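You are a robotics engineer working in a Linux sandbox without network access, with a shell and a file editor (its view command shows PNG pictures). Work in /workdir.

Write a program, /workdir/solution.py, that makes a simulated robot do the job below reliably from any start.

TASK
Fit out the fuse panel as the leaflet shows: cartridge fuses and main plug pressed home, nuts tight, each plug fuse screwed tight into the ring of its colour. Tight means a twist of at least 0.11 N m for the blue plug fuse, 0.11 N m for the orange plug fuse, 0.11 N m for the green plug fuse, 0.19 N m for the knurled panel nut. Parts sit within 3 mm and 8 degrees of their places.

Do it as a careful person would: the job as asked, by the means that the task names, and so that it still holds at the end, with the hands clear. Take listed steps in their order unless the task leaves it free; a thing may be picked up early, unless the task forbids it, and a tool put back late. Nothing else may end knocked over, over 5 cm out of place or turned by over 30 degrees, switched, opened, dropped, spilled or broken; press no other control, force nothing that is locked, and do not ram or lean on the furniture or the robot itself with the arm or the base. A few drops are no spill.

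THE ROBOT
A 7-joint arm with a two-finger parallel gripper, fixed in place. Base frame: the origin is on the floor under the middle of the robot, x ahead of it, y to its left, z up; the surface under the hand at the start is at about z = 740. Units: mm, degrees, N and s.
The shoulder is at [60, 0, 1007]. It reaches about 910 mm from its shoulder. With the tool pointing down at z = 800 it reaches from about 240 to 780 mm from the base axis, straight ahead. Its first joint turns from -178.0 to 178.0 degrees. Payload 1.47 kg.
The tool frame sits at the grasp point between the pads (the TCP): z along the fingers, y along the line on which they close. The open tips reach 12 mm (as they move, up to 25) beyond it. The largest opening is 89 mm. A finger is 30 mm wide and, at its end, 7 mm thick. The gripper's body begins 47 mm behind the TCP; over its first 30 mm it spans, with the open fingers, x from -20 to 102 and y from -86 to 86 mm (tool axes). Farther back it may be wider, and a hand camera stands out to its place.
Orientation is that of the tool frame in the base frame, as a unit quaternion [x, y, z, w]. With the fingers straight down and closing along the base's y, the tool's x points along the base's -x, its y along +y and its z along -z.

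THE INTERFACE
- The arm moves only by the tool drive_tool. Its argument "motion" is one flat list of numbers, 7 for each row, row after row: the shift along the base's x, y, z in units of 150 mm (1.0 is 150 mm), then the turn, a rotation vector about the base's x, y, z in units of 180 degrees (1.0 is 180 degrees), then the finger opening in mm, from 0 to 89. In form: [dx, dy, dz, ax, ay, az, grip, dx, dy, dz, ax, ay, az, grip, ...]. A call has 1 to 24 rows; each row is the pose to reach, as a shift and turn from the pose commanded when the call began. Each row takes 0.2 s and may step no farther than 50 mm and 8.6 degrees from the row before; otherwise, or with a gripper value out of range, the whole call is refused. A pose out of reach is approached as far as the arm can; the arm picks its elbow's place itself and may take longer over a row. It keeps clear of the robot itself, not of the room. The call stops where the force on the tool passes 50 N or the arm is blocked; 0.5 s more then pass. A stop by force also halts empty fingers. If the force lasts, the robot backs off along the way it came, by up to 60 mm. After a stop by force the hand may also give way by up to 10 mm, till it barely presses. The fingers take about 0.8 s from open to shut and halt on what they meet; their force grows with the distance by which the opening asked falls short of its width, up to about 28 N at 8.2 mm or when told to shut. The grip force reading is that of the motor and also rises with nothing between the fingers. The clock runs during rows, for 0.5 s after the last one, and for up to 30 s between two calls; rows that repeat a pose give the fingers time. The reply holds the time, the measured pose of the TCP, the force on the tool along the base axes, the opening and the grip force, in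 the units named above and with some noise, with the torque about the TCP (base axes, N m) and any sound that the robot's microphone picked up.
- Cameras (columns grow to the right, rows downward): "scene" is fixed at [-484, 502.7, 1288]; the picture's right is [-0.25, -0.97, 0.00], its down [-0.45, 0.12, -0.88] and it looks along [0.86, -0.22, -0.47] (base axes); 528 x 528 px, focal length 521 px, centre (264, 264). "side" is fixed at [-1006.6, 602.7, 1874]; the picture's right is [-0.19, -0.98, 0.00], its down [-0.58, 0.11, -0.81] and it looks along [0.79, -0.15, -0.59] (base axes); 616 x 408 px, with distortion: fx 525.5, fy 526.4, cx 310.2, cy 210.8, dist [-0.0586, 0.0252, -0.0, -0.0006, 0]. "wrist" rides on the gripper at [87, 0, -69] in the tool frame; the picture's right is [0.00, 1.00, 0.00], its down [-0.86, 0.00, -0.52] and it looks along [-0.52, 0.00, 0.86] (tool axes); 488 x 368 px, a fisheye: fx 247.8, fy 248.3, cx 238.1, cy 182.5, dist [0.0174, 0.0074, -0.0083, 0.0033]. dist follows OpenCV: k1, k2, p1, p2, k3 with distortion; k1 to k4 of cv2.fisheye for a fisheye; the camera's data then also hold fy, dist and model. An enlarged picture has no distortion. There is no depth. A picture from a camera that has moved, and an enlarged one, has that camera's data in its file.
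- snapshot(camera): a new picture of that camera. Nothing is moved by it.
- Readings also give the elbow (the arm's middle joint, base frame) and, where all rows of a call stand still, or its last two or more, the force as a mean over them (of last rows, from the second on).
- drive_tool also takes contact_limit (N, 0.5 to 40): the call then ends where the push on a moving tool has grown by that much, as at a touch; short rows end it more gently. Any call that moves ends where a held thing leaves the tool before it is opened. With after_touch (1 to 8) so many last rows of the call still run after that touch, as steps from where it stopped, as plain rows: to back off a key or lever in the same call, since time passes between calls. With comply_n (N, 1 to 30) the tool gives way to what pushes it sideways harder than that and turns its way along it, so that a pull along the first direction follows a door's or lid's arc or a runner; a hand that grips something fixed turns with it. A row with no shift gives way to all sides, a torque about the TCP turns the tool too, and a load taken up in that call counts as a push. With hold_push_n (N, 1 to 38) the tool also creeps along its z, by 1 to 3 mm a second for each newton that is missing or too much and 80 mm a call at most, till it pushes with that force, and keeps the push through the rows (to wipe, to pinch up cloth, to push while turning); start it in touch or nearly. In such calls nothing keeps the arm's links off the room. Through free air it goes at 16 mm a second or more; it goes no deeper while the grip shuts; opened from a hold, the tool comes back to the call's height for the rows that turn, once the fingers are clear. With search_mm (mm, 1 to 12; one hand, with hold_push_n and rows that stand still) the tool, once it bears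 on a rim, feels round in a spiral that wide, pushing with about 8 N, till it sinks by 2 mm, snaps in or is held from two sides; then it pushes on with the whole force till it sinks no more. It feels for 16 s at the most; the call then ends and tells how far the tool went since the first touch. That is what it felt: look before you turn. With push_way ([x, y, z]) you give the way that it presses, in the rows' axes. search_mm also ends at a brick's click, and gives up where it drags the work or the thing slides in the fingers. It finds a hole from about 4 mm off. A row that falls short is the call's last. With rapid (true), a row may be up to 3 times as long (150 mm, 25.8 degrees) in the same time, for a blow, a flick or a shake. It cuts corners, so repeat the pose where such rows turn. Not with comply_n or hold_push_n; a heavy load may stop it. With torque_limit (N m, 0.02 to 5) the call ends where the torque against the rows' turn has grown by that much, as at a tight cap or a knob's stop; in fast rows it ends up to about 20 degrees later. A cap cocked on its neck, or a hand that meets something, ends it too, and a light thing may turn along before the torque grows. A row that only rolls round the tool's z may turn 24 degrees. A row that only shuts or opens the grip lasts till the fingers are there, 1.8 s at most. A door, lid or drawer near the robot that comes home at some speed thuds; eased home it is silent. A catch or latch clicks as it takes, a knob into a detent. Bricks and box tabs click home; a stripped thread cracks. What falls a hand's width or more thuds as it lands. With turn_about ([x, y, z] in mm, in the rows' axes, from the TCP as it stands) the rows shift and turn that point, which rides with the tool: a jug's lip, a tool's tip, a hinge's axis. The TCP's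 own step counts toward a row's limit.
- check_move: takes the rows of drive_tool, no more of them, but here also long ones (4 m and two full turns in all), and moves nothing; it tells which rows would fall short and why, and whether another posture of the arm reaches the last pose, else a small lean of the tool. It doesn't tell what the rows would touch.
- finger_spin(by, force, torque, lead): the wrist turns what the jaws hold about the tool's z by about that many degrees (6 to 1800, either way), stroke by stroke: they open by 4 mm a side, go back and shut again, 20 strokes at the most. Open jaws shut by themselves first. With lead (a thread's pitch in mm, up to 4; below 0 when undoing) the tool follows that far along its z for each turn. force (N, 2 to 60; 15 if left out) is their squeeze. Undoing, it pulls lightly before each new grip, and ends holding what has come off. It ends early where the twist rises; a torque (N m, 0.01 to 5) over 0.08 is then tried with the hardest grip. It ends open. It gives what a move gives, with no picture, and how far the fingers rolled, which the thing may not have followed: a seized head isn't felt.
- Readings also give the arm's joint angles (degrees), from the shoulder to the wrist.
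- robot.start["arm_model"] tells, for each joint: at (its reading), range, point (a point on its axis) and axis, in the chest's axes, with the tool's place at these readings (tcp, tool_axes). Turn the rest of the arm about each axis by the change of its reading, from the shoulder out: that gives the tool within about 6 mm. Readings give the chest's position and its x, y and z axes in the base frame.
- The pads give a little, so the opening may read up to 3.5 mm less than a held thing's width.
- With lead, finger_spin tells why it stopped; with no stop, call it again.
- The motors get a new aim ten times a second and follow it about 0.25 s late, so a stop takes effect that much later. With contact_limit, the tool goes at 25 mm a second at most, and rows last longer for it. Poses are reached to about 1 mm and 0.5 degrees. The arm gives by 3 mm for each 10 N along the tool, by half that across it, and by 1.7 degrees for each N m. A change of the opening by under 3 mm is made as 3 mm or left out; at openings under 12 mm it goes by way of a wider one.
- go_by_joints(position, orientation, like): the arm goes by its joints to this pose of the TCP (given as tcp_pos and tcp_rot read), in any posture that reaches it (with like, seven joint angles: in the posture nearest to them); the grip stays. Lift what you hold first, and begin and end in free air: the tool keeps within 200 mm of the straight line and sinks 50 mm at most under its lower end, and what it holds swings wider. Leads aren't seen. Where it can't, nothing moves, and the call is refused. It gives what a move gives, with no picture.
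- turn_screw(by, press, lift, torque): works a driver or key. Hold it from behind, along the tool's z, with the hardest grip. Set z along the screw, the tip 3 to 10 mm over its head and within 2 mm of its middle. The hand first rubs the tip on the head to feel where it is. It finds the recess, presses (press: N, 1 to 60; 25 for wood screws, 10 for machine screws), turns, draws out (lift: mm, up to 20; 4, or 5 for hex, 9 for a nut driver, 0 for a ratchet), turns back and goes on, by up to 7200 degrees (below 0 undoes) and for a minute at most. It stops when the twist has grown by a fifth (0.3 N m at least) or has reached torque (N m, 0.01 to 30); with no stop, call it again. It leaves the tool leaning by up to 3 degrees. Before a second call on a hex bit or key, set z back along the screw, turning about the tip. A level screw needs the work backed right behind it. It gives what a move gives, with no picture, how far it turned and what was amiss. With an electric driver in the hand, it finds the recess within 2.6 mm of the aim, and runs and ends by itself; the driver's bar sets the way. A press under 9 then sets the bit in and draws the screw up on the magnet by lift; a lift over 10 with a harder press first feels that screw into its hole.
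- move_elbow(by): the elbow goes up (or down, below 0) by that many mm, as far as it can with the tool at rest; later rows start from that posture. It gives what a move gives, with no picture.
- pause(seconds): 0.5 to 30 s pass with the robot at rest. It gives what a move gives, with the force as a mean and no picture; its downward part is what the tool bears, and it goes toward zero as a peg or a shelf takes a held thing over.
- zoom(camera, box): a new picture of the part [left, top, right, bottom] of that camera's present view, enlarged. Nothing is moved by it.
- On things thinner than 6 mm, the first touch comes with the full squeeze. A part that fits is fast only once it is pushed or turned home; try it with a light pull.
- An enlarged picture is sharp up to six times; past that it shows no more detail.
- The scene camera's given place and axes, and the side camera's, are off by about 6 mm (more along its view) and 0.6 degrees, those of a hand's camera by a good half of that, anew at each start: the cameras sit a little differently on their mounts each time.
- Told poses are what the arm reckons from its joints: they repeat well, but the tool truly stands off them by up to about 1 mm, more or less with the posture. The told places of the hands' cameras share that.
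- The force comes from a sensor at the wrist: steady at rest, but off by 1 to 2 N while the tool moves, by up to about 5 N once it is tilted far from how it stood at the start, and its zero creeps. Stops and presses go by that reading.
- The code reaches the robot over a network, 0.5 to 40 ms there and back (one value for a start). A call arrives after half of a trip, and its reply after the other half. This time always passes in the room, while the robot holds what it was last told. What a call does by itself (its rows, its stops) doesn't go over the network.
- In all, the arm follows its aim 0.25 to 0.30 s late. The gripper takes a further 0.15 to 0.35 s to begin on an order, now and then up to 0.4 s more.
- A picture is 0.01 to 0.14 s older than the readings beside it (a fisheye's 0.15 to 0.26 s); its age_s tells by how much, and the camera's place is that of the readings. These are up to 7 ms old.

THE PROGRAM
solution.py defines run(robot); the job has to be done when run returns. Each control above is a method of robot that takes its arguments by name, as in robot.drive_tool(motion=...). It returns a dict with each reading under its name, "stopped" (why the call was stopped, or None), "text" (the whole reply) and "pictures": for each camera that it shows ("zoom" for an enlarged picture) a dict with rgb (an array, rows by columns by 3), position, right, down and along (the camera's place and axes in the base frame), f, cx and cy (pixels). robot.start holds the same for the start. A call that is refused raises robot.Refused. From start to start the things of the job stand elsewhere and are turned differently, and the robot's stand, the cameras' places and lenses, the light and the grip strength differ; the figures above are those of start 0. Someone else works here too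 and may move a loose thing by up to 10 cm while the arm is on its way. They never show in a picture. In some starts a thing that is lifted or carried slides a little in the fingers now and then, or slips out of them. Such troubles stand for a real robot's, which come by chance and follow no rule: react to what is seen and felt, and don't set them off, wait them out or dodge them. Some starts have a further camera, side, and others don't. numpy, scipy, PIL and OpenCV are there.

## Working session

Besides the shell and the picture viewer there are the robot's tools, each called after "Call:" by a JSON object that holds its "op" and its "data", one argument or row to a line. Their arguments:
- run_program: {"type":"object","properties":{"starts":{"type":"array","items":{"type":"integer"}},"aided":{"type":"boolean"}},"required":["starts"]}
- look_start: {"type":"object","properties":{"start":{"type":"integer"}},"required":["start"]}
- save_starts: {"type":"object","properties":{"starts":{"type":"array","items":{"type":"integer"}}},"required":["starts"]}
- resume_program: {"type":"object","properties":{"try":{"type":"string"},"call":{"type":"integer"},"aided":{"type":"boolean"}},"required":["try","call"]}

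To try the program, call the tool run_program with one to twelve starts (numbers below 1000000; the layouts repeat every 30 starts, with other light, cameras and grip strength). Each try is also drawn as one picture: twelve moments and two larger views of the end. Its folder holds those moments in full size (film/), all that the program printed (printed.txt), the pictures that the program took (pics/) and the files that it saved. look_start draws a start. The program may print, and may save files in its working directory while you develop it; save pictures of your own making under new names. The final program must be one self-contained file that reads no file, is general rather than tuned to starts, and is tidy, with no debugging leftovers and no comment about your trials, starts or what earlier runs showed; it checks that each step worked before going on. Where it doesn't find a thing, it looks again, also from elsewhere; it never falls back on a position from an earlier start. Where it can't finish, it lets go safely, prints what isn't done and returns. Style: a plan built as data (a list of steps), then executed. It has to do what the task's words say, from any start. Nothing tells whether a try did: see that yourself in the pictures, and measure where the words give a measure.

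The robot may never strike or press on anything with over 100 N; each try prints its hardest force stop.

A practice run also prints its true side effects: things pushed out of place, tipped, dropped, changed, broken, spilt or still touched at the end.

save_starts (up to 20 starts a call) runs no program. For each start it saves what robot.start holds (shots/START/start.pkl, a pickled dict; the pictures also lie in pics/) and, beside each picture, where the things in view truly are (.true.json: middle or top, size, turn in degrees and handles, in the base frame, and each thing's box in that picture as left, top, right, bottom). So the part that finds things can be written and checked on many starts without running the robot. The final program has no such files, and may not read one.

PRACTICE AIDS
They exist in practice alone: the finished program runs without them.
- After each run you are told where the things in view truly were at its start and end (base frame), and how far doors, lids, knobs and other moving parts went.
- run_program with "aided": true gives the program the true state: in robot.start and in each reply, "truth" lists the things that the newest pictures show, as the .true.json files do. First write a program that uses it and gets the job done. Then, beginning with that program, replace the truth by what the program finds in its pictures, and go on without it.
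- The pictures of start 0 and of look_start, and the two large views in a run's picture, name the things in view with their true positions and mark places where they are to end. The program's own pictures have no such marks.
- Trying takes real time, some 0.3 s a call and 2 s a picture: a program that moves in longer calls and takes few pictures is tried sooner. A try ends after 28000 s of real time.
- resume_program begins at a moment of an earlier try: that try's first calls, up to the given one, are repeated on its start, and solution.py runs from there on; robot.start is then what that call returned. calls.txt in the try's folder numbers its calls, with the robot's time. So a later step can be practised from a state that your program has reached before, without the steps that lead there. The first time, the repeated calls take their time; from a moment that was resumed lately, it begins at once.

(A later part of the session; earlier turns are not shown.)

View /workdir/pics/t_end.png

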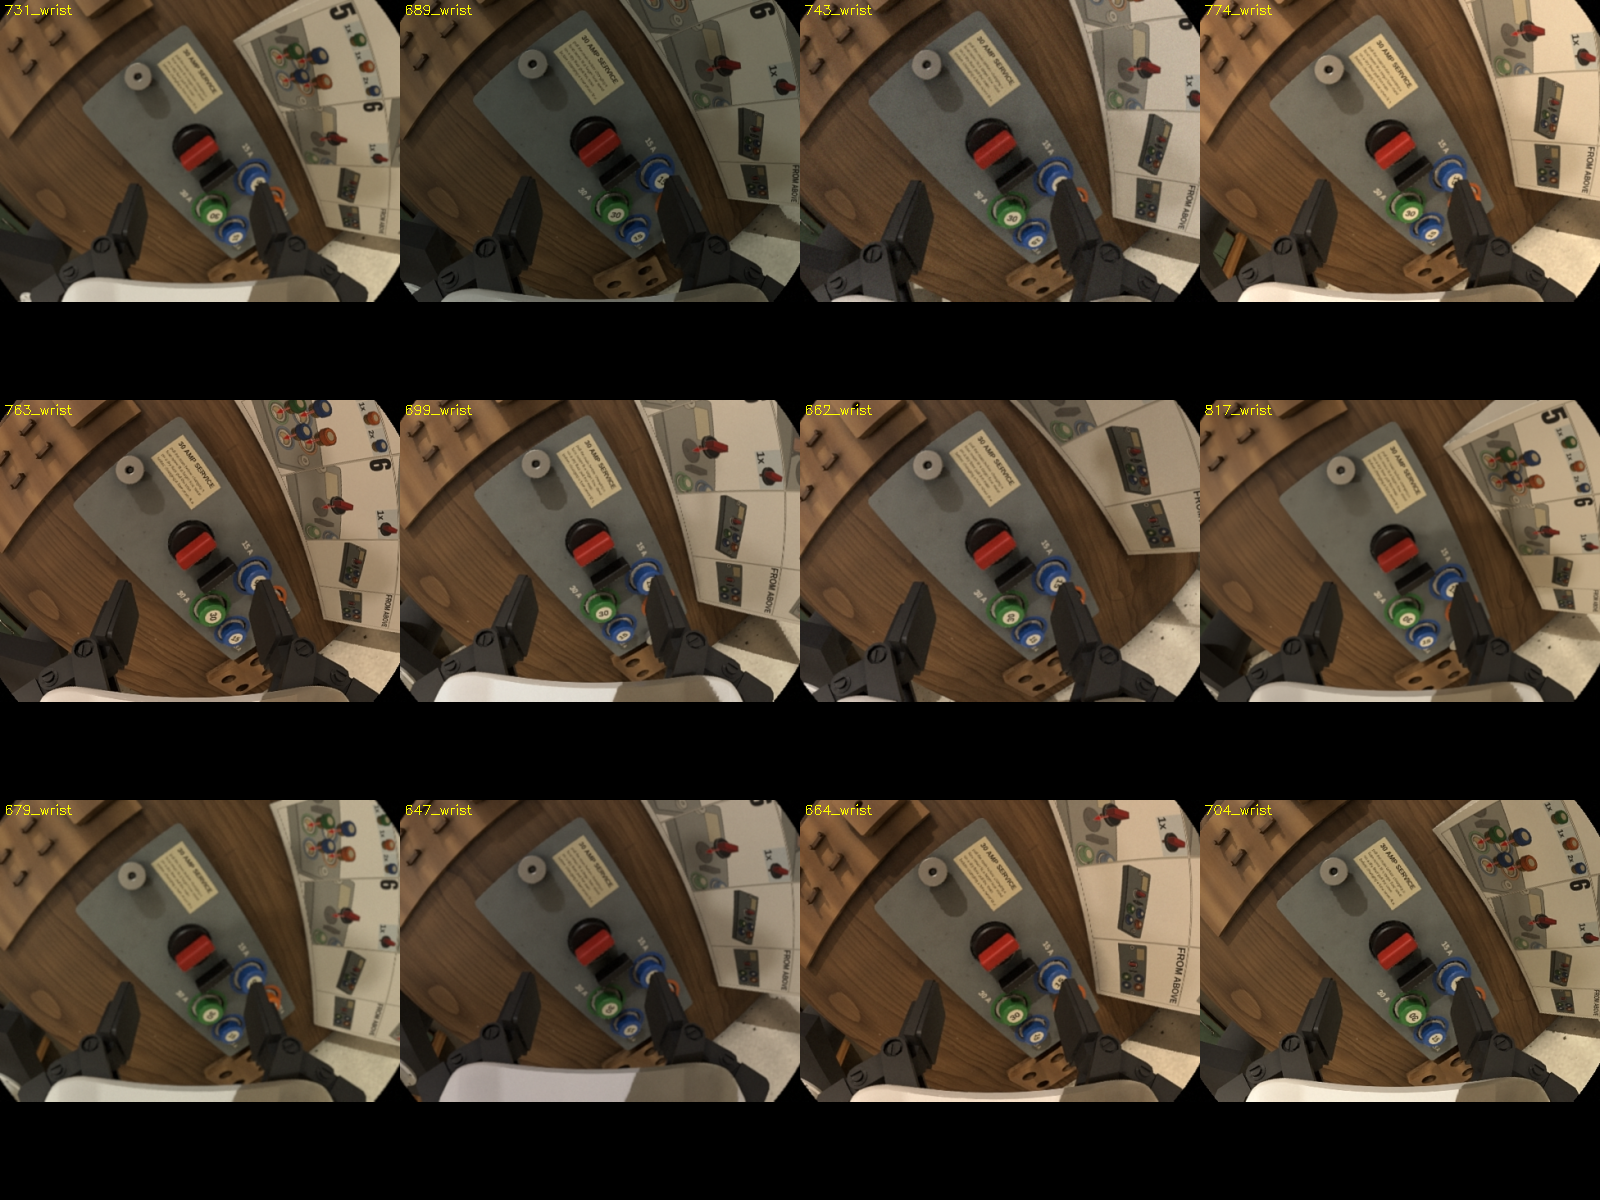

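View /workdir/pics/t.png

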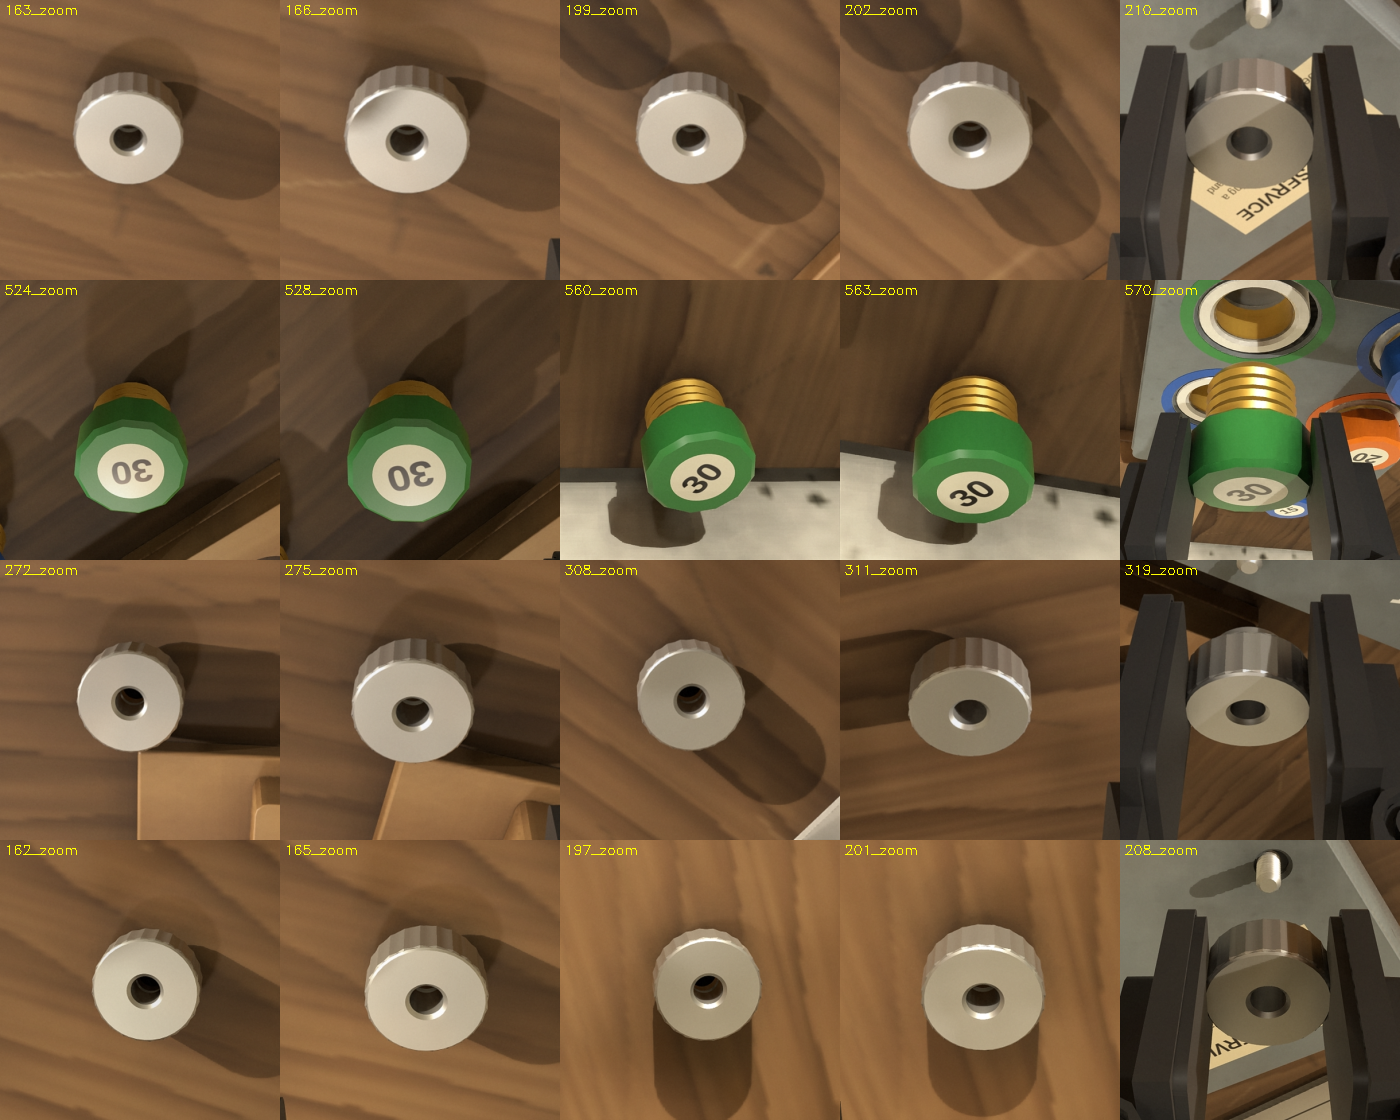

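```bash
cd /workdir; cmp solution.py runs/056_start155/solution.py && cmp solution.py runs/055_start132/solution.py && echo "same file as tested"; for s in runs/055_start* runs/056_start*; do grep -c '^done:' $s/printed.txt; done | sort | uniq -c; grep -hv '^done:' runs/05[56]_start*/printed.txt | sed -E 's/^[^:]*: //; s/row [0-9]+/row N/; s/the (nut|cartridge fuse|blue plug fuse)/the part/' | sort | uniq -c; grep -lv '^done:' runs/05[56]_start*/printed.txt | wc -l; grep -nE "^(import|from) " solution.py; tail -22 solution.py
```

```text
same file as tested
     24 10
      5 the arm did not get there (stopped in row N: the held thing left the tool; the commanded pose is now the measured one)
      4 the fingers did not close on the part
      3 the part did not come up well
      1 the part is no longer where it was
11
5:import itertools
6:from contextlib import suppress
7:from dataclasses import dataclass, replace
8:from functools import cache, cached_property
9:from typing import NamedTuple, Optional, Union
11:import cv2
12:import numpy as np
13:from scipy.ndimage import map_coordinates
14:from scipy.spatial.transform import Rotation
15:from scipy.stats import siegelslopes
# ---------------------------------------------------------------- the job

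PLAN = [
    *[Step(f'cartridge fuse {number}', CARTRIDGE_FUSE, shift(*at, 23) @ spin(y=90), Press(force=15))
      for number, at in enumerate(CLIPS, 1)],
    Step('cover', PANEL_COVER, shift(z=RIM)),
    *[Step(f'nut {number}', PANEL_NUT, shift(*at, 44.3), Screw(pitch=1.0, torque=0.19, lift=0))
      for number, at in enumerate(STUDS, 1)],
    *[Step(f'plug fuse {number}', None, shift(*at, 35), Screw(pitch=3.6, torque=0.11, lift=19))
      for number, at in enumerate(SOCKETS, 1)],
    Step('main plug', PLUG, shift(*MAIN_SOCKET, 45) @ spin(z=90), Press(force=22)),
]


def run(robot):
    fitter = Fitter(robot)
    remaining = list(PLAN)
    while remaining and fitter.carry_out(remaining[0]):
        print(f'done: {remaining.pop(0).title}')
    fitter.finish()
    if remaining:
        print('not done: ' + ', '.join(step.title for step in remaining))
```

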